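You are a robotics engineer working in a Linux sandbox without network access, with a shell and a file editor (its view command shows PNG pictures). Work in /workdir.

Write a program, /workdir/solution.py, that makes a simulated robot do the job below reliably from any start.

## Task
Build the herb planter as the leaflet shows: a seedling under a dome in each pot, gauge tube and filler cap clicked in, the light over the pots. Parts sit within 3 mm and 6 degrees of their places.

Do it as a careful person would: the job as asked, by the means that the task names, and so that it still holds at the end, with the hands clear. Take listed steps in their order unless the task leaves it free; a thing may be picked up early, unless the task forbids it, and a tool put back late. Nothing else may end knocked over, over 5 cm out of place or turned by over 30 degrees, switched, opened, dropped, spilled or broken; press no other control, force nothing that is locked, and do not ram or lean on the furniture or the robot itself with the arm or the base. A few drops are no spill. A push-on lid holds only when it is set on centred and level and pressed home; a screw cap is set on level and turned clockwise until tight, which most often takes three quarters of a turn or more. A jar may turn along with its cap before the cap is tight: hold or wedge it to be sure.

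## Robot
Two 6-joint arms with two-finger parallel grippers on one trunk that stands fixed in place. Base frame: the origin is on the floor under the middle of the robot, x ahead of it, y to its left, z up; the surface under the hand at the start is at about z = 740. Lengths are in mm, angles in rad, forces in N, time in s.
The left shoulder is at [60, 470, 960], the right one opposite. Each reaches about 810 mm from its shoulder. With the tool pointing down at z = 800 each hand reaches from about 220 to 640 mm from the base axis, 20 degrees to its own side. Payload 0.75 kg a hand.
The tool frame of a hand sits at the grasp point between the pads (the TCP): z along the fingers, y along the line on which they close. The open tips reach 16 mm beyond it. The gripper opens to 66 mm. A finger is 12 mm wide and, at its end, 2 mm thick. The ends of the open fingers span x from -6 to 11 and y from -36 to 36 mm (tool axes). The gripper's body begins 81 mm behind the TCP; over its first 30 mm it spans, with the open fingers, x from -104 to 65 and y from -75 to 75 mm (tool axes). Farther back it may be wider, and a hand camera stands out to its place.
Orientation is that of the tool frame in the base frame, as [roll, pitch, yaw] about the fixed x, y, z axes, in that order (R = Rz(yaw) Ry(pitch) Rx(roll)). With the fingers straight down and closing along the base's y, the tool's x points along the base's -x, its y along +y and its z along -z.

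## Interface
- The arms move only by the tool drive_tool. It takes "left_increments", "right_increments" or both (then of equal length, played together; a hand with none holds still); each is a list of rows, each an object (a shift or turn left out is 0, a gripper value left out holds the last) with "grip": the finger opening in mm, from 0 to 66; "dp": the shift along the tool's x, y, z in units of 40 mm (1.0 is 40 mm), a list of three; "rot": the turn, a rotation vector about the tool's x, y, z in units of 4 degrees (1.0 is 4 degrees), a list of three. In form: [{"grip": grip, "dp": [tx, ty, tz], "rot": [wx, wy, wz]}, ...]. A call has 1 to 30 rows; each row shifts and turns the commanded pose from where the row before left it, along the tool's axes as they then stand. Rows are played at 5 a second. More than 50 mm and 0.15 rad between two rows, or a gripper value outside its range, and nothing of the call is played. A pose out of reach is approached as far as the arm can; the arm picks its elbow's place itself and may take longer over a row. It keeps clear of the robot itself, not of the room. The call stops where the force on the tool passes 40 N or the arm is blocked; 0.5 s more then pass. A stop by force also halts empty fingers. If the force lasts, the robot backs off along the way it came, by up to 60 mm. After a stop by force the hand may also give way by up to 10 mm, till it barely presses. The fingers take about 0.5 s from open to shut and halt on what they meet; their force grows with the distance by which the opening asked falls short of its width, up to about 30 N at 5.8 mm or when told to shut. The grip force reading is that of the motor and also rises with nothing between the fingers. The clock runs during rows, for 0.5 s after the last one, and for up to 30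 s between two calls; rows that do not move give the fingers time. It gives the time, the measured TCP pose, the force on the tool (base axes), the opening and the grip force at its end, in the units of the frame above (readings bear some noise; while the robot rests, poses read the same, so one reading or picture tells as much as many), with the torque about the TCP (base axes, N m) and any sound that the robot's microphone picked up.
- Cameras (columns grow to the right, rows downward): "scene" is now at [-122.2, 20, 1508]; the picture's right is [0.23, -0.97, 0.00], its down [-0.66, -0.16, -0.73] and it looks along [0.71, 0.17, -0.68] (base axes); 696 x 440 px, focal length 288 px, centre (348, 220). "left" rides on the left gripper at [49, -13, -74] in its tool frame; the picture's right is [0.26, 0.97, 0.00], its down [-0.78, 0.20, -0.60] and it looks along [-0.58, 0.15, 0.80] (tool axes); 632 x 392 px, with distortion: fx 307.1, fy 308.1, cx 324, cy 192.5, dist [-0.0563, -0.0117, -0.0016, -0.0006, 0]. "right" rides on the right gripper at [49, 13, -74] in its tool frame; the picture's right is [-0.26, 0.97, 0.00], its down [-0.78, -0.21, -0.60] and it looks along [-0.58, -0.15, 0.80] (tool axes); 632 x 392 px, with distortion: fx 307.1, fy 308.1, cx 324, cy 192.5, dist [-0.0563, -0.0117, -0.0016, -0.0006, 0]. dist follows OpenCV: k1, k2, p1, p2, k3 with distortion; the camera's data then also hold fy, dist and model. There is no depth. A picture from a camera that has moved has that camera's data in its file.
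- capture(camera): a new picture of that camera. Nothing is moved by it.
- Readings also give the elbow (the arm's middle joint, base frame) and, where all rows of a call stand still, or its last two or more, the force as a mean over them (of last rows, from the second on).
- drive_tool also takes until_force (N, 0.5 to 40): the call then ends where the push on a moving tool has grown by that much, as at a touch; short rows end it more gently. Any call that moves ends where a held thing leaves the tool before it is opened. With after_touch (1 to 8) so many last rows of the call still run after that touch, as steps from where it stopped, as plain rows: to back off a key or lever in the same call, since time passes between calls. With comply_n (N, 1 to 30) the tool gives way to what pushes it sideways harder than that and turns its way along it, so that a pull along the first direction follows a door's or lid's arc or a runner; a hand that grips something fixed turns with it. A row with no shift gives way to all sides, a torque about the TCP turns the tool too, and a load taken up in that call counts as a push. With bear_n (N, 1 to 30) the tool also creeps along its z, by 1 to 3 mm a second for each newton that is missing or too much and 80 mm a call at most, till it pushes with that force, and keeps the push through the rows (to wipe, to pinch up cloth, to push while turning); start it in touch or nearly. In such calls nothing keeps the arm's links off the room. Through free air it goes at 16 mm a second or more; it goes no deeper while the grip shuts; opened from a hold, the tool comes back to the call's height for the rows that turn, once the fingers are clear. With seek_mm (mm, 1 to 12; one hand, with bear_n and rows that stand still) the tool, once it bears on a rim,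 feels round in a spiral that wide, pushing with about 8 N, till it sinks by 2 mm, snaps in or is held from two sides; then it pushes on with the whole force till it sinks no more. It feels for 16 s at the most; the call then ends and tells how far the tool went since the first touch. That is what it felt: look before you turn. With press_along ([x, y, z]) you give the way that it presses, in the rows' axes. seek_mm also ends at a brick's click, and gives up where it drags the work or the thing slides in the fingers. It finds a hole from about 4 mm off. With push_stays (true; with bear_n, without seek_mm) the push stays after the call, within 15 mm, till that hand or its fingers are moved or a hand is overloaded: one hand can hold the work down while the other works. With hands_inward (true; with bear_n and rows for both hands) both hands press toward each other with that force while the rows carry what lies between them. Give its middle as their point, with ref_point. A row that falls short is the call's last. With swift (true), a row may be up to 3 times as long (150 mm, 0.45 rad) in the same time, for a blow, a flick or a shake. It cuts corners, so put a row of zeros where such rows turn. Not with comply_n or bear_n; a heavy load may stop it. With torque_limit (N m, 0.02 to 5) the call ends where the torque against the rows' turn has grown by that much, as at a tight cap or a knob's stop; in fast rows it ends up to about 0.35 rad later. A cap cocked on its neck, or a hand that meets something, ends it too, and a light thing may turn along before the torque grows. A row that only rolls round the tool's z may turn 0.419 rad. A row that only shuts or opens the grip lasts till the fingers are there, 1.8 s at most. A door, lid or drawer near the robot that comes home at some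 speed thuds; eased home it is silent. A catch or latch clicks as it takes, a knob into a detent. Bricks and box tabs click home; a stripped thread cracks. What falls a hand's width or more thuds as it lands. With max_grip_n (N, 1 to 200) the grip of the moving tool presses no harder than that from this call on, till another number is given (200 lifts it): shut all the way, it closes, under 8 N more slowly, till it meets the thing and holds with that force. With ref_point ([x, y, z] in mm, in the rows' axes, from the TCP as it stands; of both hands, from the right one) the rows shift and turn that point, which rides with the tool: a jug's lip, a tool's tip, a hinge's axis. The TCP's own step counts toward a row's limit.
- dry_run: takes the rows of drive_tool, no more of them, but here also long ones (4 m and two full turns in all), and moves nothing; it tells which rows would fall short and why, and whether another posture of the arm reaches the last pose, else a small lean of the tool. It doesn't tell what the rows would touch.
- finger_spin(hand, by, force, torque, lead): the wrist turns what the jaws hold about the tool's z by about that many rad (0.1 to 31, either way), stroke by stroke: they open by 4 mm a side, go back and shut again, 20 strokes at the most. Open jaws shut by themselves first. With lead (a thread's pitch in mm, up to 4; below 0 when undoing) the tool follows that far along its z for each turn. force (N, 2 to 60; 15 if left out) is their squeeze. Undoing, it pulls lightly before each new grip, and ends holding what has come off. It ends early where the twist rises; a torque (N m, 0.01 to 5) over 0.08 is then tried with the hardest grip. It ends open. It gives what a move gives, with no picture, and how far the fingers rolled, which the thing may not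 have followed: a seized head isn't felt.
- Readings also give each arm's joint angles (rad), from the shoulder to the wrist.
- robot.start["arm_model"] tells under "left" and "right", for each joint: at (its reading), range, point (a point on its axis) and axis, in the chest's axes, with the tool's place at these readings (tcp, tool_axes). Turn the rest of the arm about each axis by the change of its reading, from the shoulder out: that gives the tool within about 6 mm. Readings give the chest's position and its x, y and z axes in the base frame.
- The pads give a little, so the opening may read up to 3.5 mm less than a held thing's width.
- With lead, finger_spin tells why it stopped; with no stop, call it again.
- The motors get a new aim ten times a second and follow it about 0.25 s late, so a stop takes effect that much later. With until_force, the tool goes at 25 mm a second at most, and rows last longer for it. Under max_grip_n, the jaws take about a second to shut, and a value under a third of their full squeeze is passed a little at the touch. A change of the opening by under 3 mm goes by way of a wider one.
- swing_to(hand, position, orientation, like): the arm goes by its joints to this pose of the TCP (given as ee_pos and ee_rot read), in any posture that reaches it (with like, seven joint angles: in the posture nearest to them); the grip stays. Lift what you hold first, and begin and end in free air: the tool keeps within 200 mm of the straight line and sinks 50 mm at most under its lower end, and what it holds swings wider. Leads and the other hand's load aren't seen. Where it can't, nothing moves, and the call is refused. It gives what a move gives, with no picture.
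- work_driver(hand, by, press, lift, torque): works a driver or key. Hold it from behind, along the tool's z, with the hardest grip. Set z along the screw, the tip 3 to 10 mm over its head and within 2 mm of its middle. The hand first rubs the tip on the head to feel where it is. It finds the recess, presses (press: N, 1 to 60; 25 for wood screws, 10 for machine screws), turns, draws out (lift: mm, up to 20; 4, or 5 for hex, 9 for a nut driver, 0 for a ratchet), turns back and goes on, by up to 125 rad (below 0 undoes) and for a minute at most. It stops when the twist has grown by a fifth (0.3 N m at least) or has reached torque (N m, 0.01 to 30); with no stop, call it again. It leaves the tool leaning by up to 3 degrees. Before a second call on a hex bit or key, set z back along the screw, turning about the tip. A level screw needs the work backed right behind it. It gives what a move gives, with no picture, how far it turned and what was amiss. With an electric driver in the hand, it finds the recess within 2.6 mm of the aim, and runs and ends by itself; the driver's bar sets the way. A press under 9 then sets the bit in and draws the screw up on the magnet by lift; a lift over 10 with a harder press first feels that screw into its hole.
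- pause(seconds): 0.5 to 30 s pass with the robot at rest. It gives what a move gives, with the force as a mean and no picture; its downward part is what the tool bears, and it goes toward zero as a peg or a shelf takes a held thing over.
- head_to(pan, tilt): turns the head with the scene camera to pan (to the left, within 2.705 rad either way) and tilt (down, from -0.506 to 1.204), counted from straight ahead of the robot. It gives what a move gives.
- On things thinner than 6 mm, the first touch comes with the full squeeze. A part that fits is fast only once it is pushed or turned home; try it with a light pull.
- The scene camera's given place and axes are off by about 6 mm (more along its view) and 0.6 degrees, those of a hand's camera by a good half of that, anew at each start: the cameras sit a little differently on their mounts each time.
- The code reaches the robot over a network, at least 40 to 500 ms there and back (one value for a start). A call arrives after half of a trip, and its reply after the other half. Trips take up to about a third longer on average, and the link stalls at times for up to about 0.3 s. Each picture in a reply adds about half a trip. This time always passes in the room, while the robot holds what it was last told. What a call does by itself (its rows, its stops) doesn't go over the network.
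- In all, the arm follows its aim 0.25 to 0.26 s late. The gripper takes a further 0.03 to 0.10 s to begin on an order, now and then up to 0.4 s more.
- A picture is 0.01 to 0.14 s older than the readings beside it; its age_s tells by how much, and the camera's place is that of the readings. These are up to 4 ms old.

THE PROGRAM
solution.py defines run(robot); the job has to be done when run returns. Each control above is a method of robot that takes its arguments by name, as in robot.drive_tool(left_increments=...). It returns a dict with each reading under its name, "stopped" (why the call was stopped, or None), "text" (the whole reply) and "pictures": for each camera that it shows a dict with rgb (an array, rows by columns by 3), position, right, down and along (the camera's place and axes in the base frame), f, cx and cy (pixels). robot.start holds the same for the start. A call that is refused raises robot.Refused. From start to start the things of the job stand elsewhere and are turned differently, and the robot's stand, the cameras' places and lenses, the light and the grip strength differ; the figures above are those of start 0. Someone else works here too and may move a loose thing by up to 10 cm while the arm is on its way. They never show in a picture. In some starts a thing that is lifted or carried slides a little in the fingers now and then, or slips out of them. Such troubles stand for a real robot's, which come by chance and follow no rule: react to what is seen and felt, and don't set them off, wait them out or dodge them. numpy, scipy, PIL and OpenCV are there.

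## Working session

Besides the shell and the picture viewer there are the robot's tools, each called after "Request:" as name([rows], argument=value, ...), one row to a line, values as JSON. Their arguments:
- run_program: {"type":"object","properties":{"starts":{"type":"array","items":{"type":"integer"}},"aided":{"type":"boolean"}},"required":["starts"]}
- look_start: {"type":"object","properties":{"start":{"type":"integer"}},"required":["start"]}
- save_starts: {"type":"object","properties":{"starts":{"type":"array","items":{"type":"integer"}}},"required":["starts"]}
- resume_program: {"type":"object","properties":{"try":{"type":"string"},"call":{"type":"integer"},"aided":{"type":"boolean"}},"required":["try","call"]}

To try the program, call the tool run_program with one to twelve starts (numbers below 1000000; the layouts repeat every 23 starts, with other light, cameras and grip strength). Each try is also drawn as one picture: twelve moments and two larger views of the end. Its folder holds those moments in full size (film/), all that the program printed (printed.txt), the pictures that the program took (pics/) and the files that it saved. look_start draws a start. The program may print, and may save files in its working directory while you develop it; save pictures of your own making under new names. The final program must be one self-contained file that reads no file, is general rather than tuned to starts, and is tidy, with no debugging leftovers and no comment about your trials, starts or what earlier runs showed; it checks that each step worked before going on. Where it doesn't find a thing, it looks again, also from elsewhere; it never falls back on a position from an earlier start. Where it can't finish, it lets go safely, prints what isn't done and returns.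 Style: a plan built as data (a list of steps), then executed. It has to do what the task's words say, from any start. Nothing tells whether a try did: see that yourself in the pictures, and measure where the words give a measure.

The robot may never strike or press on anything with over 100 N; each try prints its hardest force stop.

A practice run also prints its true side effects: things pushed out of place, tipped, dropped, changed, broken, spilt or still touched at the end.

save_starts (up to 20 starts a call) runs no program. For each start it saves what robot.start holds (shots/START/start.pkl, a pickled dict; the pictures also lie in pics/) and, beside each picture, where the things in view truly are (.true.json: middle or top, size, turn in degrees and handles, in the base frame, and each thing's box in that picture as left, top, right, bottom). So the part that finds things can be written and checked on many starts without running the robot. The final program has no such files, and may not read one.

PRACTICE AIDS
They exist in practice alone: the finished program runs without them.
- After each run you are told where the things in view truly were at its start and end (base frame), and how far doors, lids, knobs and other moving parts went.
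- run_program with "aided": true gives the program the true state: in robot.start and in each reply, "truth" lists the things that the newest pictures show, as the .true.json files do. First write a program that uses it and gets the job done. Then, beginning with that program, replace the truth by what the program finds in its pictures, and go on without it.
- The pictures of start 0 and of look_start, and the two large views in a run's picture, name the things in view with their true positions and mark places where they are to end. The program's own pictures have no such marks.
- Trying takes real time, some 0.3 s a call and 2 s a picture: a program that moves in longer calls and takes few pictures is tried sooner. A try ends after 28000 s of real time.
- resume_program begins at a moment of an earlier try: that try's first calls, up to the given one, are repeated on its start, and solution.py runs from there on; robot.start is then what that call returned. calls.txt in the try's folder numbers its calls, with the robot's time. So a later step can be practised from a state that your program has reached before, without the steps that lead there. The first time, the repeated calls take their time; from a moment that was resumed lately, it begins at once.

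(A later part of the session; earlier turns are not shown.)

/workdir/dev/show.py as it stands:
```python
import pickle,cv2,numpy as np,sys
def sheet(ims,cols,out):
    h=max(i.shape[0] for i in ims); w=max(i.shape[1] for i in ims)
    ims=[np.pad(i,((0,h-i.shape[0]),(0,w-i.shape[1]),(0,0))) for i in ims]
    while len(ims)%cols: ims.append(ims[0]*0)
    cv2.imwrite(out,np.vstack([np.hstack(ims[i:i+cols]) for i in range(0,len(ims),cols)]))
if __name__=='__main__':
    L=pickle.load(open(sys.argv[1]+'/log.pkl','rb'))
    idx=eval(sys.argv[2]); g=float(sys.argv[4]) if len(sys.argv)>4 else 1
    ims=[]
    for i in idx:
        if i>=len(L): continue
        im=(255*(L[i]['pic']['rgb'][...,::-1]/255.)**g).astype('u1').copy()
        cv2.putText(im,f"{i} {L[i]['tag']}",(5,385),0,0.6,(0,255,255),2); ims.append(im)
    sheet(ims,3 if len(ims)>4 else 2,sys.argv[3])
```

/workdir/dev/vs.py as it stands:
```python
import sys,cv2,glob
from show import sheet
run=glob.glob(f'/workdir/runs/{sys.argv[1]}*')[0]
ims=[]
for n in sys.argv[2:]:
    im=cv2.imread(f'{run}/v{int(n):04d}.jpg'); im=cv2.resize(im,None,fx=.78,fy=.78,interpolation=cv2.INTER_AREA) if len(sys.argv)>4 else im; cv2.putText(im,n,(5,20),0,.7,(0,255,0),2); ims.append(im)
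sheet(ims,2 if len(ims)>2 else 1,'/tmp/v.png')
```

```bash
cd /workdir/dev; ls /workdir/runs/035_start88*/v01[3-7]*.jpg | xargs -n1 basename | tr '\n' ' '; python vs.py 035_start88 135 149 161 173
```

```text
v0132.jpg v0149.jpg v0151.jpg v0154.jpg v0161.jpg v0164.jpg v0173.jpg v0176.jpg v0179.jpg [ WARN:0@0.014] global loadsave.cpp:275 findDecoder imread_('/workdir/runs/035_start88/v0135.jpg'): can't open/read file: check file path/integrity
Traceback (most recent call last):
  File "/workdir/dev/vs.py", line 6, in <module>
    im=cv2.imread(f'{run}/v{int(n):04d}.jpg'); im=cv2.resize(im,None,fx=.78,fy=.78,interpolation=cv2.INTER_AREA) if len(sys.argv)>4 else im; cv2.putText(im,n,(5,20),0,.7,(0,255,0),2); ims.append(im)
                                                  ~~~~~~~~~~^^^^^^^^^^^^^^^^^^^^^^^^^^^^^^^^^^^^^^^^^^^^^^^^^^^^
cv2.error: OpenCV(4.12.0) /io/opencv/modules/imgproc/src/resize.cpp:4208: error: (-215:Assertion failed) !ssize.empty() in function 'resize'
```

```bash
cd /workdir; wc -l dev/src/*.py
```

```text
    28 dev/src/00_head.py
    80 dev/src/10_geometry.py
   147 dev/src/20_shapes.py
    53 dev/src/25_parts.py
    82 dev/src/30_kinematics.py
   343 dev/src/40_vision.py
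   194 dev/src/50_search.py
   233 dev/src/60_world.py
   192 dev/src/70_arm.py
    18 dev/src/75_plan.py
   312 dev/src/80_planning.py
   424 dev/src/90_build.py
  2106 total
```

```bash
cd /workdir/dev; cat src/90_build.py
```

```text
# ---------------------------------------------------------------- doing the job

# Where each hand looks from at first: x, y toward the other side, z, heading and tilt in degrees.
SURVEY = {
    "right": [(350, 0, 980, 40, 10), (370, -110, 1000, 110, -15), (460, -70, 980, 70, 15), (320, -80, 1000, 10, -15),
              (260, -210, 1030, 10, -10), (500, -170, 990, 70, 0), (470, -290, 980, -40, -10), (540, -370, 980, 40, -10),
              (440, -530, 1010, 110, -15), (370, -400, 1030, 20, -25)],
    "left": [(310, -180, 1040, 10, -20), (320, -50, 990, 10, -10), (400, -100, 980, 70, 10), (440, -140, 1010, 130, -25),
             (410, -360, 1050, 30, -25), (540, -440, 1020, -50, -20), (450, -450, 990, -30, -15), (400, -380, 980, -85, 5)]}
PARKED = (170, -560, 1020, -30, 0)
HEAD = [(0.0, 0.85), (0.25, 0.75), (-0.25, 0.75)]
TRIES = 12
IN_HAND = np.array([1.5 * DEG, 4 * DEG, 1.0 * DEG, 2.0, 0.4, 2.0])


def sided(side, x, y, z, heading, tilt):
    return tool_pose((x, SENSE[side] * y, z), SENSE[side] * heading * DEG, tilt * DEG)


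class Builder:
    def __init__(self, robot):
        self.robot, self.world, self.sounds = robot, World(), []
        self.arms = [Arm(robot, side, self.sounds) for side in SURVEY]
        self.head_poses = itertools.cycle(HEAD)

    # ------------------------------------------------------------ moving and looking

    def park(self, arm):
        parked = sided(arm.side, *PARKED)
        if length(arm.miss(parked)) > 60:
            arm.follow(find_way(arm, self.world, parked, arm.gap, 0))

    def go(self, arm, goal, gap=None):
        if goal is None:
            raise Trouble(f"the {arm.side} hand has no place to look from")
        for other in self.arms:
            if other is not arm:
                self.park(other)
        arm.follow(find_way(arm, self.world, goal, max(gap or 0, arm.gap)), gap)
        arm.heed(goal, 0)

    def look_round(self, point):
        """Pictures from three sides of all that lies round a point."""
        arm, views = next(arm for arm in self.arms if arm.side == nearest_side(point)), []
        out, points = point - SHOULDER[arm.side], circle(point[2], 65, 8, point)
        for swing in (-80, 0, 80):
            like = tool_pose(point, math.atan2(out[1], out[0]) + swing * DEG)
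            self.go(arm, find_outlook(arm, self.world, points, like, (290, 330, 380)), OPEN)
            views.append(arm.look())
        return views

    def find_lost(self):
        """Looks for what is not where it was, close by at first and then all over the table. Tells if all is found."""
        world = self.world
        while world.lost:
            thing = world.lost[0]
            last = world.ground(thing.middle[None])[0]
            for point in [last, *sorted(world.spots(190, 30), key=lambda spot: length(spot - last))]:
                world.review(self.look_round(point + 20 * UP), point, 170)
                if thing not in world.lost:
                    break
            else:
                print(f"The {thing.shape.name} is nowhere to be seen.")
                return False
        return True

    def confirm(self, view, thing, shift=8.0):
        """Makes sure that a thing is where it is thought to be."""
        before = thing.pose
        if self.world.refit([view], thing, shift).rating < SEEN and self.world.refit([view], thing, 30.0).rating < SURE:
            self.world.lose(thing)
            raise Trouble(f"the {thing.shape.name} is not where it was")
        if np.abs(carry(thing.pose, thing.shape.skin) - carry(before, thing.shape.skin)).max() > shift + 6:
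            raise Trouble(f"the {thing.shape.name} has moved")

    def fit_load(self, arm, view):
        """Finds how the load sits between the fingers: as it was gripped, or else wherever it has slid to."""
        fits = []
        for hold, spread in ((arm.gripped, IN_HAND), (arm.hold, IN_HAND * (2, 4, 2, 4, 1, 4))):
            if not fits or fits[0].rating < SURE:
                arm.load.pose = view.tool @ hold
                fits.append(best_fit(arm.load, [view], self.world.things, spread, view.tool))
        fit = fits[-1] if fits[-1].rating > fits[0].rating + 0.1 else fits[0]
        fit.update()
        arm.hold = invert(view.tool) @ arm.load.pose
        return fit

    def look_at(self, arm, thing, like, points=None):
        """A picture of a thing, or of some points of it, from close by."""
        points = carry(thing.pose, thing.shape.skin[::5] if points is None else points)
        distances = np.array([150, 190, 240]) + 0.6 * np.ptp(points, axis=0).max()
        self.go(arm, find_outlook(arm, self.world, points, like, distances, [thing]))
        return arm.look()

    def peek(self, arm, guide, seat, clear):
        """A tool pose with the load near its seat, from which the camera has a good view of the guide."""
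        tool, view, rated = raised(seat, clear + 30) @ invert(arm.hold), copy.copy(arm.view), []
        view.gap, view.layers = arm.gap, {}
        ahead, side = np.cross(tool[:3, 1], UP), tool[:3, 1] * (1, 1, 0)
        size = 30 + arm.load.shape.radius / 3
        load, others = Thing(arm.load.shape, tool), self.world.without(arm.load)
        for back, across, up in lattice((-1, 0, 1, 2), (-2, -1, 0, 1, 2), (0, 0.8)) * size:
            pose = frame(across * side - back * ahead + up * UP) @ tool
            load.pose = pose @ arm.hold
            points = np.vstack([carry(pose, hand_points(arm.gap)[0]), carry(load.pose, load.shape.skin)])
            if strain(arm, pose) < np.inf and room_for(points, others).min() > 14:
                view.reading = arm.calibration.reading_for(pose)
                view.update()
                outline = Outline(view, guide, others + [load])
                if len(outline.points) > 10:
                    rated.append((outline.doubt(raised(seat, clear)[:3, 3]) + 10 / len(outline.points) + length([back, across, up]) / (12 * size), pose))
        return min(rated, key=lambda pair: pair[0], default=(0, tool))[1]

    # ------------------------------------------------------------ handling

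    def pick(self, route):
        arm, thing, grip = route.arm, route.thing, route.grip
        thing.pose = route.start
        self.confirm(self.look_at(arm, thing, thing.pose @ route.grasp, circle(0, 12) + grip.at), thing)
        above = carry(thing.pose, thing.shape.skin)[:, 2].max() - carry(thing.pose, grip.at)[2] + 20
        self.go(arm, raised(thing.pose @ route.grasp, above + 4), min(grip.width + 15, OPEN))
        arm.nudge(thing.pose @ route.grasp, above)
        self.confirm(arm.look(), thing, 3.0)
        tool = thing.pose @ route.grasp
        arm.settle(tool, above - 7, 2.0)
        arm.lower(tool, 0, 1.5)
        arm.grip(0)
        if not -4.5 < arm.gap - grip.width < 2.5:
            arm.grip(max(arm.gap, grip.width) + 10)
            raise Trouble(f"the fingers missed the {thing.shape.name}")
        arm.load, arm.width, arm.hold = thing, arm.gap, invert(arm.pose) @ thing.pose
        arm.hold[1, 3] -= carry(arm.hold, grip.at)[1]
        arm.gripped, arm.route = arm.hold, route
        if thing.shape is not TROUGH:
            arm.rise(30)

    def release(self, arm):
        """Lets go and rises. Fingers that meet a rim as they open close again a little, so as not to catch in it."""
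        thing, grip, arm.load = arm.load, arm.route.grip, None
        arm.grip(grip.width + grip.play)
        if arm.gap < grip.width + grip.play - 2:
            arm.grip(grip.width + 2.5)
        arm.rise(min(60, carry(thing.pose, thing.shape.skin)[:, 2].max() - arm.pose[2, 3] + 30))
        arm.reset()

    def put_down(self, arm, end):
        thing = arm.load
        self.go(arm, raised(end, 20) @ invert(arm.hold))
        self.fit_load(arm, arm.look())
        arm.nudge(end @ invert(arm.hold), 16)
        arm.lower(end @ invert(arm.hold), 6, 3.0)
        arm.ease(arm.touch(5), 2)
        self.release(arm)
        thing.pose = frame(thing.pose[:3, 3] * (1, 1, 0) + end[2, 3] * UP, end[:3, :3])

    def slide(self, arm, end):
        trough, tool = arm.load, end @ invert(arm.hold)
        arm.follow(raised(glide(trough.pose, end), 8) @ invert(arm.hold), pace=8)
        arm.nudge(tool, 0)
        arm.ease(arm.reading, 3)
        self.release(arm)
        trough.pose = upright(*trough.pose[:2, 3], TABLE, yaw_of(trough.pose))
        self.confirm(self.look_at(arm, trough, tool), trough, 30.0)

    def fit_lean(self, views, guide):
        """The post has play in its socket, so what goes on it has to follow its lean."""
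        if guide.shape is POST:
            best_fit(guide, views, self.world.things, spread_of(0.3, 0.3, 1.0, 1.0))

    def sight(self, arm, step, seat, first=False):
        """Looks at the load and at the planter, and gives the tool's pose for a seat in its guide's frame."""
        view, guide = arm.look(), self.world.built[step.on]
        self.fit_load(arm, view)
        if first:
            self.confirm(view, self.world.base, 3.0)
        else:
            self.world.refit([view], self.world.base, 1.0, 90)
        self.fit_lean([view], guide)
        return guide.pose @ seat @ invert(arm.hold)

    def insert(self, step, route):
        arm, guide = route.arm, self.world.built[step.on]
        seat = invert(guide.pose) @ raised(route.end, -step.drop)
        self.go(arm, self.peek(arm, guide if step.shape is LAMP else self.world.base, guide.pose @ seat, step.clear))
        tool = self.sight(arm, step, seat, first=True)
        self.go(arm, raised(tool, step.clear + 16))
        for aside in (0 * UP, 0 * UP, *circle(0, 2.5 if step.shape is DECK else 1.0, 5)):
            arm.nudge(tool, step.clear + 10)
            tool = self.sight(arm, step, seat)
            if self.seat(arm, step, frame(aside) @ tool):
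                break
            arm.rise(step.clear + 16 - arm.miss(tool)[2])
        else:
            raise Trouble(f"the {step.name} does not go into its seat")
        self.release(arm)
        route.thing.pose = guide.pose @ seat

    def seat(self, arm, step, tool):
        """Brings the load down into its seat, and tells whether it got there. It is pressed hard only in the hole."""
        if step.entry < step.clear - 5:
            arm.settle(tool, step.clear + 4, 1.5)
            arm.lower(tool, *((step.drop + 12, 1.8) if step.drop else (step.entry + 4.5, 0.7)))
        else:
            arm.settle(tool, step.entry + 4.5, 0.7)
        if step.drop:
            arm.lower(tool, step.drop)
            return True

        rest, gentle = arm.touch(step.entry + 5), np.clip(200 / length(arm.hold[:3, 3]), 3, 8)
        log("touched", arm.miss(tool))
        for force in (gentle, 8):
            miss = arm.miss(tool)
            if miss[2] < 3.5 or self.clicked(step) or length(miss[:2]) > 6 or (force > gentle and miss[2] > step.entry - 3.5):
                break
            rest = arm.press(rest, force)
            log("pressed", force, arm.miss(tool))
            if 8 < arm.miss(tool)[2] < miss[2] - 4:
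                arm.ease(rest, 4)
                rest = arm.touch(arm.miss(tool)[2])
                log("touched on", arm.miss(tool))
        height = arm.miss(tool)[2]
        arm.ease(rest, 4)
        log("rested", arm.miss(tool))
        return self.clicked(step) or min(height, arm.miss(tool)[2]) < (step.entry - 2 if step.clicks else 3.5)

    def clicked(self, step):
        """Whether the last that was heard of a step's catch is its snap."""
        seats = seats_on(self.world.built["trough"].pose)
        catches = [other for other in PLAN if other.clicks]
        own = [sound for sound, place in self.sounds if min(catches, key=lambda other: length(seats[other.name][:3, 3] - place)) is step]
        return own[-1:] == ["snap"]

    def press_home(self, step):
        """Presses on a part's top with the shut fingertips, harder and harder till it clicks."""
        thing = self.world.built[step.name]
        route = find_route(self.arms, self.world.without(thing), thing, thing.pose @ turns_of(thing.shape))
        if not route:
            raise Trouble(f"no hand reaches the {step.name}")
        arm, attitude = route.arm, (route.start @ route.grasp)[:3, :3]
        poke = invert(thing.pose) @ frame(carry(thing.pose, thing.shape.high * UP), attitude) @ frame((-6, 0, -TIP))
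        self.go(arm, raised(thing.pose @ poke, 34), 2)
        arm.nudge(thing.pose @ poke, 26)
        self.confirm(arm.look(), self.world.base, 3.0)
        arm.settle(thing.pose @ poke, 14, 1.5)
        rest = arm.touch(14)
        log("poked", arm.miss(thing.pose @ poke))
        for force in (10, 16, 22, 28):
            if not self.clicked(step):
                rest = arm.press(rest, force)
                log("pressed", force, arm.miss(thing.pose @ poke))
        arm.ease(rest, 4)
        arm.rise(30)
        arm.reset()
        self.check(step, thing, arm)

    def faulty(self, views, parts):
        """The steps whose parts the pictures do not show in their seats, each with its part's rating."""
        world, faults = self.world, {}
        world.refit(views, world.base, 3.0)
        for step, thing in parts:
            self.fit_lean(views, world.built[step.on])
            rating, sits = world.fit_seated(views, step, thing)
            if not sits:
                faults[step.name] = rating
        return faults

    def verify(self, views, parts):
        """Counts the parts as built in, unless closer looks too show them out of their seats."""
        world, faults = self.world, self.faulty(views, parts)
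        for step, thing in parts:
            if step.name in faults:
                thing.pose = world.built[step.on].pose @ step.seat
                fault = self.faulty(self.look_round(thing.middle), [(step, thing)])
                if fault:
                    world.built.pop(step.name, None)
                    if fault[step.name] < SURE:
                        world.lose(thing)
                    raise Trouble(f"the {step.name} is not in its seat")
            world.built[step.name] = thing

    def check(self, step, thing, arm):
        """Counts the part that an arm has just left as built in, if its click was heard or a look shows it in its seat."""
        if self.clicked(step):
            self.world.built[step.name] = thing
        else:
            self.verify([self.look_at(arm, thing, arm.pose)], [(step, thing)])

    def free_hands(self):
        """Gets the hands clear after a trouble, setting down what they still hold."""
        for arm in self.arms:
            if arm.load:
                with contextlib.suppress(Trouble):
                    arm.drive([], rest=3)
            if arm.emptied:
                self.world.lose(arm.load)
                arm.load = None
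            if arm.load and (arm.load.shape is TROUGH or length((arm.load.pose - arm.route.end)[:3, 3]) < 6):
                self.world.lose(arm.load)
                self.release(arm)
            elif arm.reading[2, 3] < 960:
                arm.rise(40)
                arm.reset()
            if arm.load:
                self.put_down(arm, find_rest(arm, self.world))

    # ------------------------------------------------------------ the steps

    def survey(self):
        """Looks the table over with the head and both hands."""
        self.world, views = World(), []
        for arm in self.arms:
            arm.calibration = Calibration(arm.side, arm.calibration.given_mount)
            arm.follow([sided(arm.side, *PARKED)], OPEN)
        pan, tilt = next(self.head_poses)
        self.robot.head_to(pan=pan, tilt=tilt)
        overview = View(self.robot.capture(camera="scene")["pictures"]["scene"])
        for arm in self.arms:
            for spot in SURVEY[arm.side]:
                arm.follow([sided(arm.side, *spot)])
                views.append(arm.look())
            arm.follow([sided(arm.side, *PARKED)])
        self.world.calibrate(overview, views)
        self.world.take_stock([overview, *views])
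        return True

    def site_trough(self):
        """Makes one move toward having the trough within good reach, and tells whether it is there."""
        route = find_siting_move(self.arms, self.world)
        if route:
            show_route(route)
            self.pick(route)
            (self.slide if route.thing.shape is TROUGH else self.put_down)(route.arm, route.end)
        return route is None

    def bring(self, step):
        """Moves a part for a step: into its seat, to where it can be taken better, or out of the seat's way."""
        world = self.world
        seat = world.built[step.on].pose @ step.seat
        there = [thing for thing in world.loose(*GRIPS) if thing.distance(carry(seat, step.shape.skin)).min() < 2]
        parts = there[:1] or world.loose(step.shape)
        if there and there[0].shape is not step.shape:
            route = cheapest(routes_aside(self.arms, world, there[0], [nearest_side(there[0].middle)]))
        else:
            route = find_move(self.arms, world, parts, raised(seat, step.drop) @ turns_of(step.shape), step.clear + 16 - step.drop)
        if not route:
            for part in parts:
                world.lose(part)
            raise Trouble(f"no grasp takes the {step.name} to its seat")
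        show_route(route)
        self.pick(route)
        if route.final:
            self.insert(step, route)
            self.check(step, route.thing, route.arm)
        else:
            self.put_down(route.arm, route.end)

    def done(self, step):
        return step.name in self.world.built and (self.clicked(step) or not step.clicks)

    def advance(self, step):
        """Makes one move toward a step, and tells whether the step is done."""
        if step.name not in self.world.built:
            self.bring(step)
        elif not self.done(step):
            self.press_home(step)
        return self.done(step)

    def in_order(self):
        """The plan's steps; of like ones, those first that lie farthest from the arm on the parts' side."""
        for shape, steps in itertools.groupby(PLAN, lambda step: step.shape):
            shoulder = SHOULDER[nearest_side(np.mean([thing.middle for thing in self.world.all(shape) or [self.world.base]], 0))]
            seats = seats_on(self.world.built["trough"].pose)
            yield from sorted(steps, key=lambda step: -length(seats[step.name][:3, 3] - shoulder))

    def inspect(self):
        """Looks once more at the outer parts of the finished planter."""
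        built = self.world.built
        parts = [(step, built[step.name]) for step in PLAN if step.name in built and step.shape in (DOME, LAMP)]
        self.verify(self.look_round(built["deck"].middle + 30 * UP), parts)
        return True

    def withdraw(self):
        self.free_hands()
        for arm in self.arms:
            self.park(arm)
        return True

    def work(self, move, *arguments):
        """Repeats a move till it tells that it is done, clearing up after each trouble."""
        troubled = False
        for _ in range(TRIES):
            try:
                if troubled:
                    self.free_hands()
                    troubled = False
                if move != self.withdraw and not self.find_lost():
                    break
                if move(*arguments):
                    return True
            except (Trouble, self.robot.Refused) as trouble:
                print(f"Trying again, since {trouble}.")
                log("TROUBLE", trouble)
                troubled = True
        return False

    def undone(self):
        return [step.name for step in PLAN if not self.done(step)]

    def build(self):
        """Works through the plan, and once more if the last look finds fault with a part."""
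        for _ in range(2):
            if not all(self.work(self.advance, step) for step in self.in_order()):
                break
            if self.work(self.inspect) and not self.undone():
                break


def run(robot):
    builder = Builder(robot)
    if builder.work(builder.survey):
        builder.work(builder.site_trough)
        builder.build()
    builder.work(builder.withdraw)
    print("Not done: " + ", ".join(builder.undone()) if builder.undone() else "The planter is built.")
```

```bash
cd /workdir/dev; cat src/00_head.py src/10_geometry.py src/20_shapes.py src/25_parts.py src/75_plan.py
```

```text
"""Builds the herb planter of the leaflet with two arms.

The robot surveys the table, calibrates its arms on what it sees, and then works through PLAN.
Every part is a small solid model that is fitted to the edges in the hand cameras' pictures: before
it is gripped, while it is held, and after it is set down. Lengths are in mm and angles in rad.
"""
import contextlib
import copy
import functools
import itertools
import math
import re
from collections import namedtuple

import cv2
import numpy as np
from scipy import ndimage
from scipy.spatial.transform import Rotation

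cv2.setNumThreads(1)

DEG = math.pi / 180
TABLE = 740.0
UP = np.array([0.0, 0.0, 1.0])


class Trouble(Exception):
    """Something did not go as planned, so the step has to be taken up anew."""
# ---------------------------------------------------------------- geometry

def turn(vector):
    return cv2.Rodrigues(np.asarray(vector, float))[0]


def turn_of(rotation):
    return Rotation.from_matrix(rotation[:3, :3]).as_rotvec()


def frame(position=(0, 0, 0), rotation=None):
    pose = np.eye(4)
    pose[:3, 3] = position
    if rotation is not None:
        pose[:3, :3] = rotation
    return pose


def turned(x=0.0, y=0.0, z=0.0):
    return frame(rotation=turn((x, y, z)))


def upright(x, y, z, yaw=0.0):
    return frame((x, y, z), turn((0, 0, yaw)))


def raised(pose, height):
    return frame((0, 0, height)) @ pose


def invert(pose):
    return frame(-pose[:3, 3] @ pose[:3, :3], pose[:3, :3].T)


def carry(pose, points):
    return np.asarray(points) @ pose[:3, :3].T + pose[:3, 3]


def motion(step):
    """The pose for a small step: a rotation vector and a shift."""
    return frame(step[3:6], turn(step[:3]))


def motions(steps):
    poses = np.tile(np.eye(4), (len(steps), 1, 1))
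    poses[:, :3, :3] = Rotation.from_rotvec(steps[:, :3]).as_matrix()
    poses[:, :3, 3] = steps[:, 3:6]
    return poses


def step_of(pose):
    return np.r_[turn_of(pose), pose[:3, 3]]


def adjoint(pose):
    """Takes a small step from the pose's axes to the base axes."""
    rotation, result = pose[:3, :3], np.zeros((6, 6))
    result[:3, :3] = result[3:, 3:] = rotation
    result[3:, :3] = np.cross(pose[:3, 3], rotation.T).T
    return result


def yaw_of(pose):
    return math.atan2(pose[1, 0], pose[0, 0])


def tilt_of(pose):
    return math.acos(np.clip(pose[2, 2], -1, 1))


def wrapped(angle, period=2 * math.pi):
    return (angle + period / 2) % period - period / 2


def length(vector):
    return float(np.linalg.norm(vector))


def lattice(*axes):
    return np.stack(np.meshgrid(*axes, indexing="ij"), -1).reshape(-1, len(axes)).astype(float)
# ---------------------------------------------------------------- solid models

class Prism(namedtuple("Prism", "z0 z1 r0 r1 x y hx hy hole")):
    """An upright rectangle of half sides hx, hy, grown by a radius that runs from r0 to r1."""

    def distance(self, points):
        z = points[..., 2]
        qx, qy = np.abs(points[..., 0] - self.x) - self.hx, np.abs(points[..., 1] - self.y) - self.hy
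        side = np.hypot(np.maximum(qx, 0), np.maximum(qy, 0)) + np.minimum(np.maximum(qx, qy), 0)
        side -= self.r0 + (self.r1 - self.r0) * np.clip((z - self.z0) / (self.z1 - self.z0), 0, 1)
        if self.hole:
            return np.maximum(side, self.z0 - z)
        end = np.maximum(self.z0 - z, z - self.z1)
        return np.hypot(np.maximum(side, 0), np.maximum(end, 0)) + np.minimum(np.maximum(side, end), 0)

    def ring(self, z, radius):
        """Points round the outline at one height, with the stretch of edge that each stands for."""
        spacing = float(np.clip((max(self.hx, self.hy) + radius) / 8, 2.0, 7.0))
        points, spans = [], []
        for k, (sx, sy) in enumerate(((1, 1), (-1, 1), (-1, -1), (1, -1))):
            corner = np.array([self.x + sx * self.hx, self.y + sy * self.hy])
            count = round(radius * math.pi / 2 / spacing)
            for angle in (k + (np.arange(count) + 0.5) / max(count, 1)) * math.pi / 2:
                out = np.array([math.cos(angle), math.sin(angle)])
                points.append(corner + radius * out)
                spans.append(np.array([-out[1], out[0]]) * radius * math.pi / 2 / count)
            out = np.array([math.cos((k + 1) * math.pi / 2), math.sin((k + 1) * math.pi / 2)])
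            side = np.array([-out[1], out[0]]) * 2 * (self.hy if k % 2 else self.hx)
            count = round(length(side) / spacing)
            for share in (np.arange(count) + 0.5) / max(count, 1):
                points.append(corner + radius * out + share * side)
                spans.append(side / count)
        return np.c_[points, np.full(len(points), z)], np.c_[spans, np.zeros(len(spans))]

    def sides(self, eye):
        """Points on the upright edges, or on the contour lines, as seen from the eye."""
        height = self.z1 - self.z0
        count = max(1, round(height / 4))
        shares = (np.arange(count)[:, None] + 0.5) / count
        signs = ((1, 1), (-1, 1), (-1, -1), (1, -1)) if self.hx or self.hy else ((0, 0),)
        for sx, sy in signs:
            corner = np.array([self.x + sx * self.hx, self.y + sy * self.hy])
            outs = [np.zeros(2)]
            if self.r1:
                way = eye[:2] - corner
                ratio = (self.r0 + (self.r1 - self.r0) * (eye[2] - self.z0) / height) / max(length(way), 1e-6)
                angles = [math.atan2(way[1], way[0]) + s * math.acos(ratio) for s in (1, -1) if abs(ratio) < 1]
                outs = [np.array([math.cos(a), math.sin(a)]) for a in angles]
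            for out in outs:
                if out[0] * sx >= 0 and out[1] * sy >= 0:
                    line = np.r_[(self.r1 - self.r0) * out, height]
                    yield np.r_[corner + self.r0 * out, self.z0] + shares * line, np.tile(line / count, (count, 1))


def disc(z0, z1, r0, r1=None, at=(0, 0), hole=False):
    return Prism(z0, z1, r0, r0 if r1 is None else r1, *at, 0, 0, hole)


def block(z0, z1, hx, hy, corner=0, at=(0, 0), hole=False):
    return Prism(z0, z1, corner, corner, *at, hx - corner, hy - corner, hole)


class Shape:
    """A part, standing on z = 0: prisms added or cut out in turn, and marks of known colour.

    sharp is the share of its edges that pictures show, grain the step of a search for it, and period
    the turn in degrees after which it looks the same. Hidden prisms are obstacles without clear edges.
    """

    def __init__(self, name, prisms, marks, sharp=0.87, grain=3.0, period=360, clear=False, hidden=(), lines=()):
        self.name, self.drawn, self.prisms = name, list(prisms), list(prisms) + list(hidden)
        self.sharp, self.grain, self.period, self.clear = sharp, grain, period * DEG, clear
        self.marks = [(colour, np.array(points, float)) for colour, points in marks]
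        solids = [p for p in self.prisms if not p.hole]
        reach = np.array([[p.hx + max(p.r0, p.r1), p.hy + max(p.r0, p.r1)] for p in solids])
        middles = np.array([[p.x, p.y] for p in solids])
        self.low = np.r_[(middles - reach).min(0), min(p.z0 for p in solids)]
        self.high = np.r_[(middles + reach).max(0), max(p.z1 for p in solids)]
        self.middle = (self.low + self.high) / 2
        self.radius = length(self.high - self.middle)
        self.round = not any(p.hx or p.hy or p.x or p.y for p in self.drawn)
        rings = [p.ring(z, r) for p in self.drawn for z, r in ((p.z0, p.r0), (p.z1, p.r1))]
        rings += [disc(0, 1, r).ring(z, r) for z, r in lines]
        points, spans = (np.vstack(part) for part in zip(*rings))
        keep = np.zeros(len(points), bool)
        keep[np.unique(points.round(1), axis=0, return_index=True)[1]] = True
        keep &= np.abs(self.distance(points)) < 0.3
        self.ring_points, self.ring_spans = points[keep], spans[keep]

    def distance(self, points):
        result = np.full(points.shape[:-1], np.inf)
        for prism in self.prisms:
            own = prism.distance(points)
            result = np.maximum(result, -own) if prism.hole else np.minimum(result, own)
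        return result

    def blocks(self, points, eye, depth=0.3):
        """Which of the points the shape hides from the eye, all in its own frame."""
        ways = eye - points
        spans = np.linalg.norm(ways, axis=1)
        ways = ways / spans[:, None] + 1e-9
        a, b = (self.low - points) / ways, (self.high - points) / ways
        gone, end = np.maximum(np.minimum(a, b).max(1), 0), np.minimum(np.maximum(a, b).min(1), spans)
        hidden, live, least = np.zeros(len(points), bool), np.flatnonzero(gone < end), 0.7
        while len(live):
            gap = self.distance(points[live] + gone[live, None] * ways[live])
            hidden[live[gap < -depth]] = True
            gone[live] += np.maximum(gap, least)
            live, least = live[(gap >= -depth) & (gone[live] < end[live])], least * 1.15
        return hidden

    def edges(self, eye):
        """Points on the edges that the shape shows to the eye, and the stretch of edge at each."""
        parts = [(self.ring_points, self.ring_spans)] + [side for p in self.drawn for side in p.sides(eye)]
        points, spans = (np.vstack(part) for part in zip(*parts))
        if self.clear:
            return points, spans
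        shown = ~self.blocks(points, eye) & (self.distance(points) < 0.3)
        return points[shown], spans[shown]

    def skin(self):
        """Points spread over the surface, for collision checks."""
        rings = []
        for p in (p for p in self.prisms if not p.hole):
            for share in np.linspace(0, 1, 2 + int((p.z1 - p.z0) / 18)):
                rings.append(p.ring(p.z0 + share * (p.z1 - p.z0), p.r0 + share * (p.r1 - p.r0))[0][::3])
        return np.vstack(rings)

    def stances(self):
        """The attitudes in which the shape can rest on a table, standing first."""
        angles = np.arange(0, 361) * 0.5 * DEG
        ways = np.array([np.sin(angles), 0 * angles, -np.cos(angles)])
        depths = (self.skin @ ways).max(0)
        heights = depths - self.skin.mean(0) @ ways
        resting = np.flatnonzero(heights == ndimage.minimum_filter1d(heights, 25, mode="mirror"))
        return [frame((-self.middle[2] * ways[0, i], 0, depths[i])) @ turned(y=angles[i]) for i in resting]


def circle(z, radius, count=6, at=(0, 0)):
    angles = np.arange(count) * 2 * math.pi / count
    return np.c_[at[0] + radius * np.cos(angles), at[1] + radius * np.sin(angles), np.full(count, z)]


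def border(z, hx, hy):
    return block(0, 1, hx, hy).ring(z, 0)[0][::5]
# ---------------------------------------------------------------- the parts

HOLES = [(x, -22.0) for x in (-108.0, -36.0, 36.0, 108.0)]
GAUGE, FILLER, SOCKET = (112.0, 38.0), (-112.0, 38.0), (0.0, 40.0)
PLATE = 14.0

TROUGH = Shape(
    "trough",
    [block(0, 60, 149.9, 63.9, 8), block(4.3, 60, 147.1, 61.1, 5.2, hole=True),
     disc(4.3, 42.5, 12.3, at=GAUGE), disc(4.3, 42.5, 9.4, at=GAUGE, hole=True)],
    [("green", np.r_[border(8, 140, 54), border(54, 145, 59)])], sharp=0.8, grain=18)
DECK = Shape(
    "deck",
    [block(9.5, PLATE, 150, 64, 9), *(disc(9.5, PLATE, 21.25, at=at, hole=True) for at in HOLES),
     disc(PLATE, 20.1, 12.8, at=GAUGE), disc(9.5, 20.1, 9.4, at=GAUGE, hole=True),
     disc(PLATE, 20.1, 16.3, at=FILLER), disc(9.5, 20.1, 12.85, at=FILLER, hole=True),
     block(PLATE, 38.5, 12.7, 12.7, at=SOCKET), block(PLATE, 38.5, 8.35, 8.35, at=SOCKET, hole=True)],
    [("white", np.r_[lattice(np.linspace(-140, 140, 9), (-54, 10), [PLATE]), lattice((-70, -40, 40, 70), (36, 54), [PLATE])]),
     ("not white", np.vstack([circle(PLATE - 2, 9, 3, at) for at in HOLES]))], grain=13)
POT = Shape(
    "pot",
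    [disc(0, 42.7, 15.2, 20.9), disc(42.7, 53, 24.7), disc(2, 46, 13.5, 18.8, hole=True), disc(46, 53, 21.85, hole=True)],
    [("dark", np.r_[circle(8, 12), circle(30, 15), circle(48, 20)])], sharp=0.68, grain=4)
SEEDLING = Shape(
    "seedling", [disc(0, 56.3, 13.4, 16.2)],
    [("dark", np.r_[circle(6, 9), circle(25, 11)]), ("green", circle(67, 4))], grain=4, hidden=[disc(64, 71, 9)])
DOME = Shape(
    "dome", [disc(0, 30.1, 20.8, 21.4), disc(30.1, 42.7, 21.4, 9.65)], [("pale", circle(20, 12))], clear=True)
TUBE = Shape(
    "gauge tube", [disc(0, 7.6, 8.9), disc(7.6, 10.1, 11.95), disc(10.1, 59.2, 8.5)],
    [("pale", np.r_[circle(9, 8, 4), circle(57, 3, 3)])], sharp=0.72,
    lines=[(z + side, 8.55) for z in (28.6, 40.6, 52.6) for side in (-0.5, 0.5)])
CAP = Shape("filler cap", [disc(0, 8, 12.2), disc(8, 18.3, 17.2)], [("orange", np.r_[circle(15, 13), circle(15, 4, 3)])])
FLOAT = Shape(
    "float", [disc(0, 23.3, 8.65), disc(23.3, 88.3, 2.75)],
    [("red", lattice([0], [0], np.linspace(44, 84, 6))), ("pale", circle(10, 4, 4))])
POST = Shape("post", [block(0, 130, 8, 8)], [("pale", lattice([0], [0], np.linspace(10, 125, 8)))], grain=4, period=90)
LAMP = Shape(
    "lamp",
    [block(0, 26.5, 12.8, 12.8), block(3, 13.1, 8.9, 17.3, at=(0, -30)), block(0, 13, 109.8, 14.75, at=(0, -62))],
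    [("white", np.r_[lattice(np.linspace(-100, 100, 9), [-62], [13]), lattice([0], (-40, -26), [13]), circle(26, 6, 4)]),
     ("not white", lattice((-90, -50, 50, 90), (-90, -32), [0]))], grain=10)
TRAY = Shape(
    "tray", [block(0, 11.8, 161.8, 128.5, 12.4), block(4, 11.8, 159.8, 126.5, 10.4, hole=True)],
    [("not blue", border(8, 148, 115)), ("blue", border(0, 176, 143))], sharp=0.62, grain=18, period=180)
LEAFLET = Shape(
    "leaflet", [block(0, 301, 0.4, 210.8)],
    [("not blue", lattice([0], np.linspace(-195, 195, 7), (15, 60))), ("not dark", lattice([0], np.linspace(0, -195, 6), [280])),
     ("blue", np.r_[lattice([0], (-230, 230), (15, 50, 90)), lattice([-20], np.linspace(-195, 195, 6), [-14])])],
    grain=14, period=70, hidden=[block(0, 296, 25, 205, at=(25, 0))])
LEAFLET.stances = [raised(turned(y=30.3 * DEG), 4.6)]
DECK.stances = TROUGH.stances = LAMP.stances = TRAY.stances = [np.eye(4)]
STOCK = {TROUGH: 1, LEAFLET: 1, DECK: 1, LAMP: 1, TRAY: 2, POT: 4, SEEDLING: 4, CAP: 1, FLOAT: 1, POST: 1, DOME: 4, TUBE: 1}
# ---------------------------------------------------------------- the plan

# A step sets one part on the part of an earlier step; seat is its pose in that part's frame. The other lengths are
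# heights over the seat: at clear it is free of everything, at entry it meets a narrow rim, and where there is no such
# rim it is let go at drop and centres itself. A part that clicks is pressed till the click is heard.
Step = namedtuple("Step", "name shape on seat clear entry drop clicks", defaults=(0, 0, False))

PLAN = [
    Step("deck", DECK, "trough", upright(0, 0, 52), clear=11, entry=8),
    Step("float", FLOAT, "deck", upright(*GAUGE, -47), clear=68, entry=67),
    Step("filler cap", CAP, "deck", upright(*FILLER, 12.1), clear=9, entry=8, clicks=True),
    Step("gauge tube", TUBE, "deck", upright(*GAUGE, 12.5), clear=30, entry=7.6, clicks=True),
    *(Step(f"pot {n}", POT, "deck", upright(*at, -29), clear=44, drop=5) for n, at in enumerate(HOLES, 1)),
    *(Step(f"seedling {n}", SEEDLING, f"pot {n}", upright(0, 0, 3), clear=51, drop=16) for n in range(1, 5)),
    *(Step(f"dome {n}", DOME, f"pot {n}", upright(0, 0, 45), clear=30, entry=8) for n in range(1, 5)),
    Step("post", POST, "deck", upright(*SOCKET, PLATE), clear=25, entry=24.5),
    Step("lamp", LAMP, "post", upright(0, 0, 107), clear=24, entry=23),
]
```

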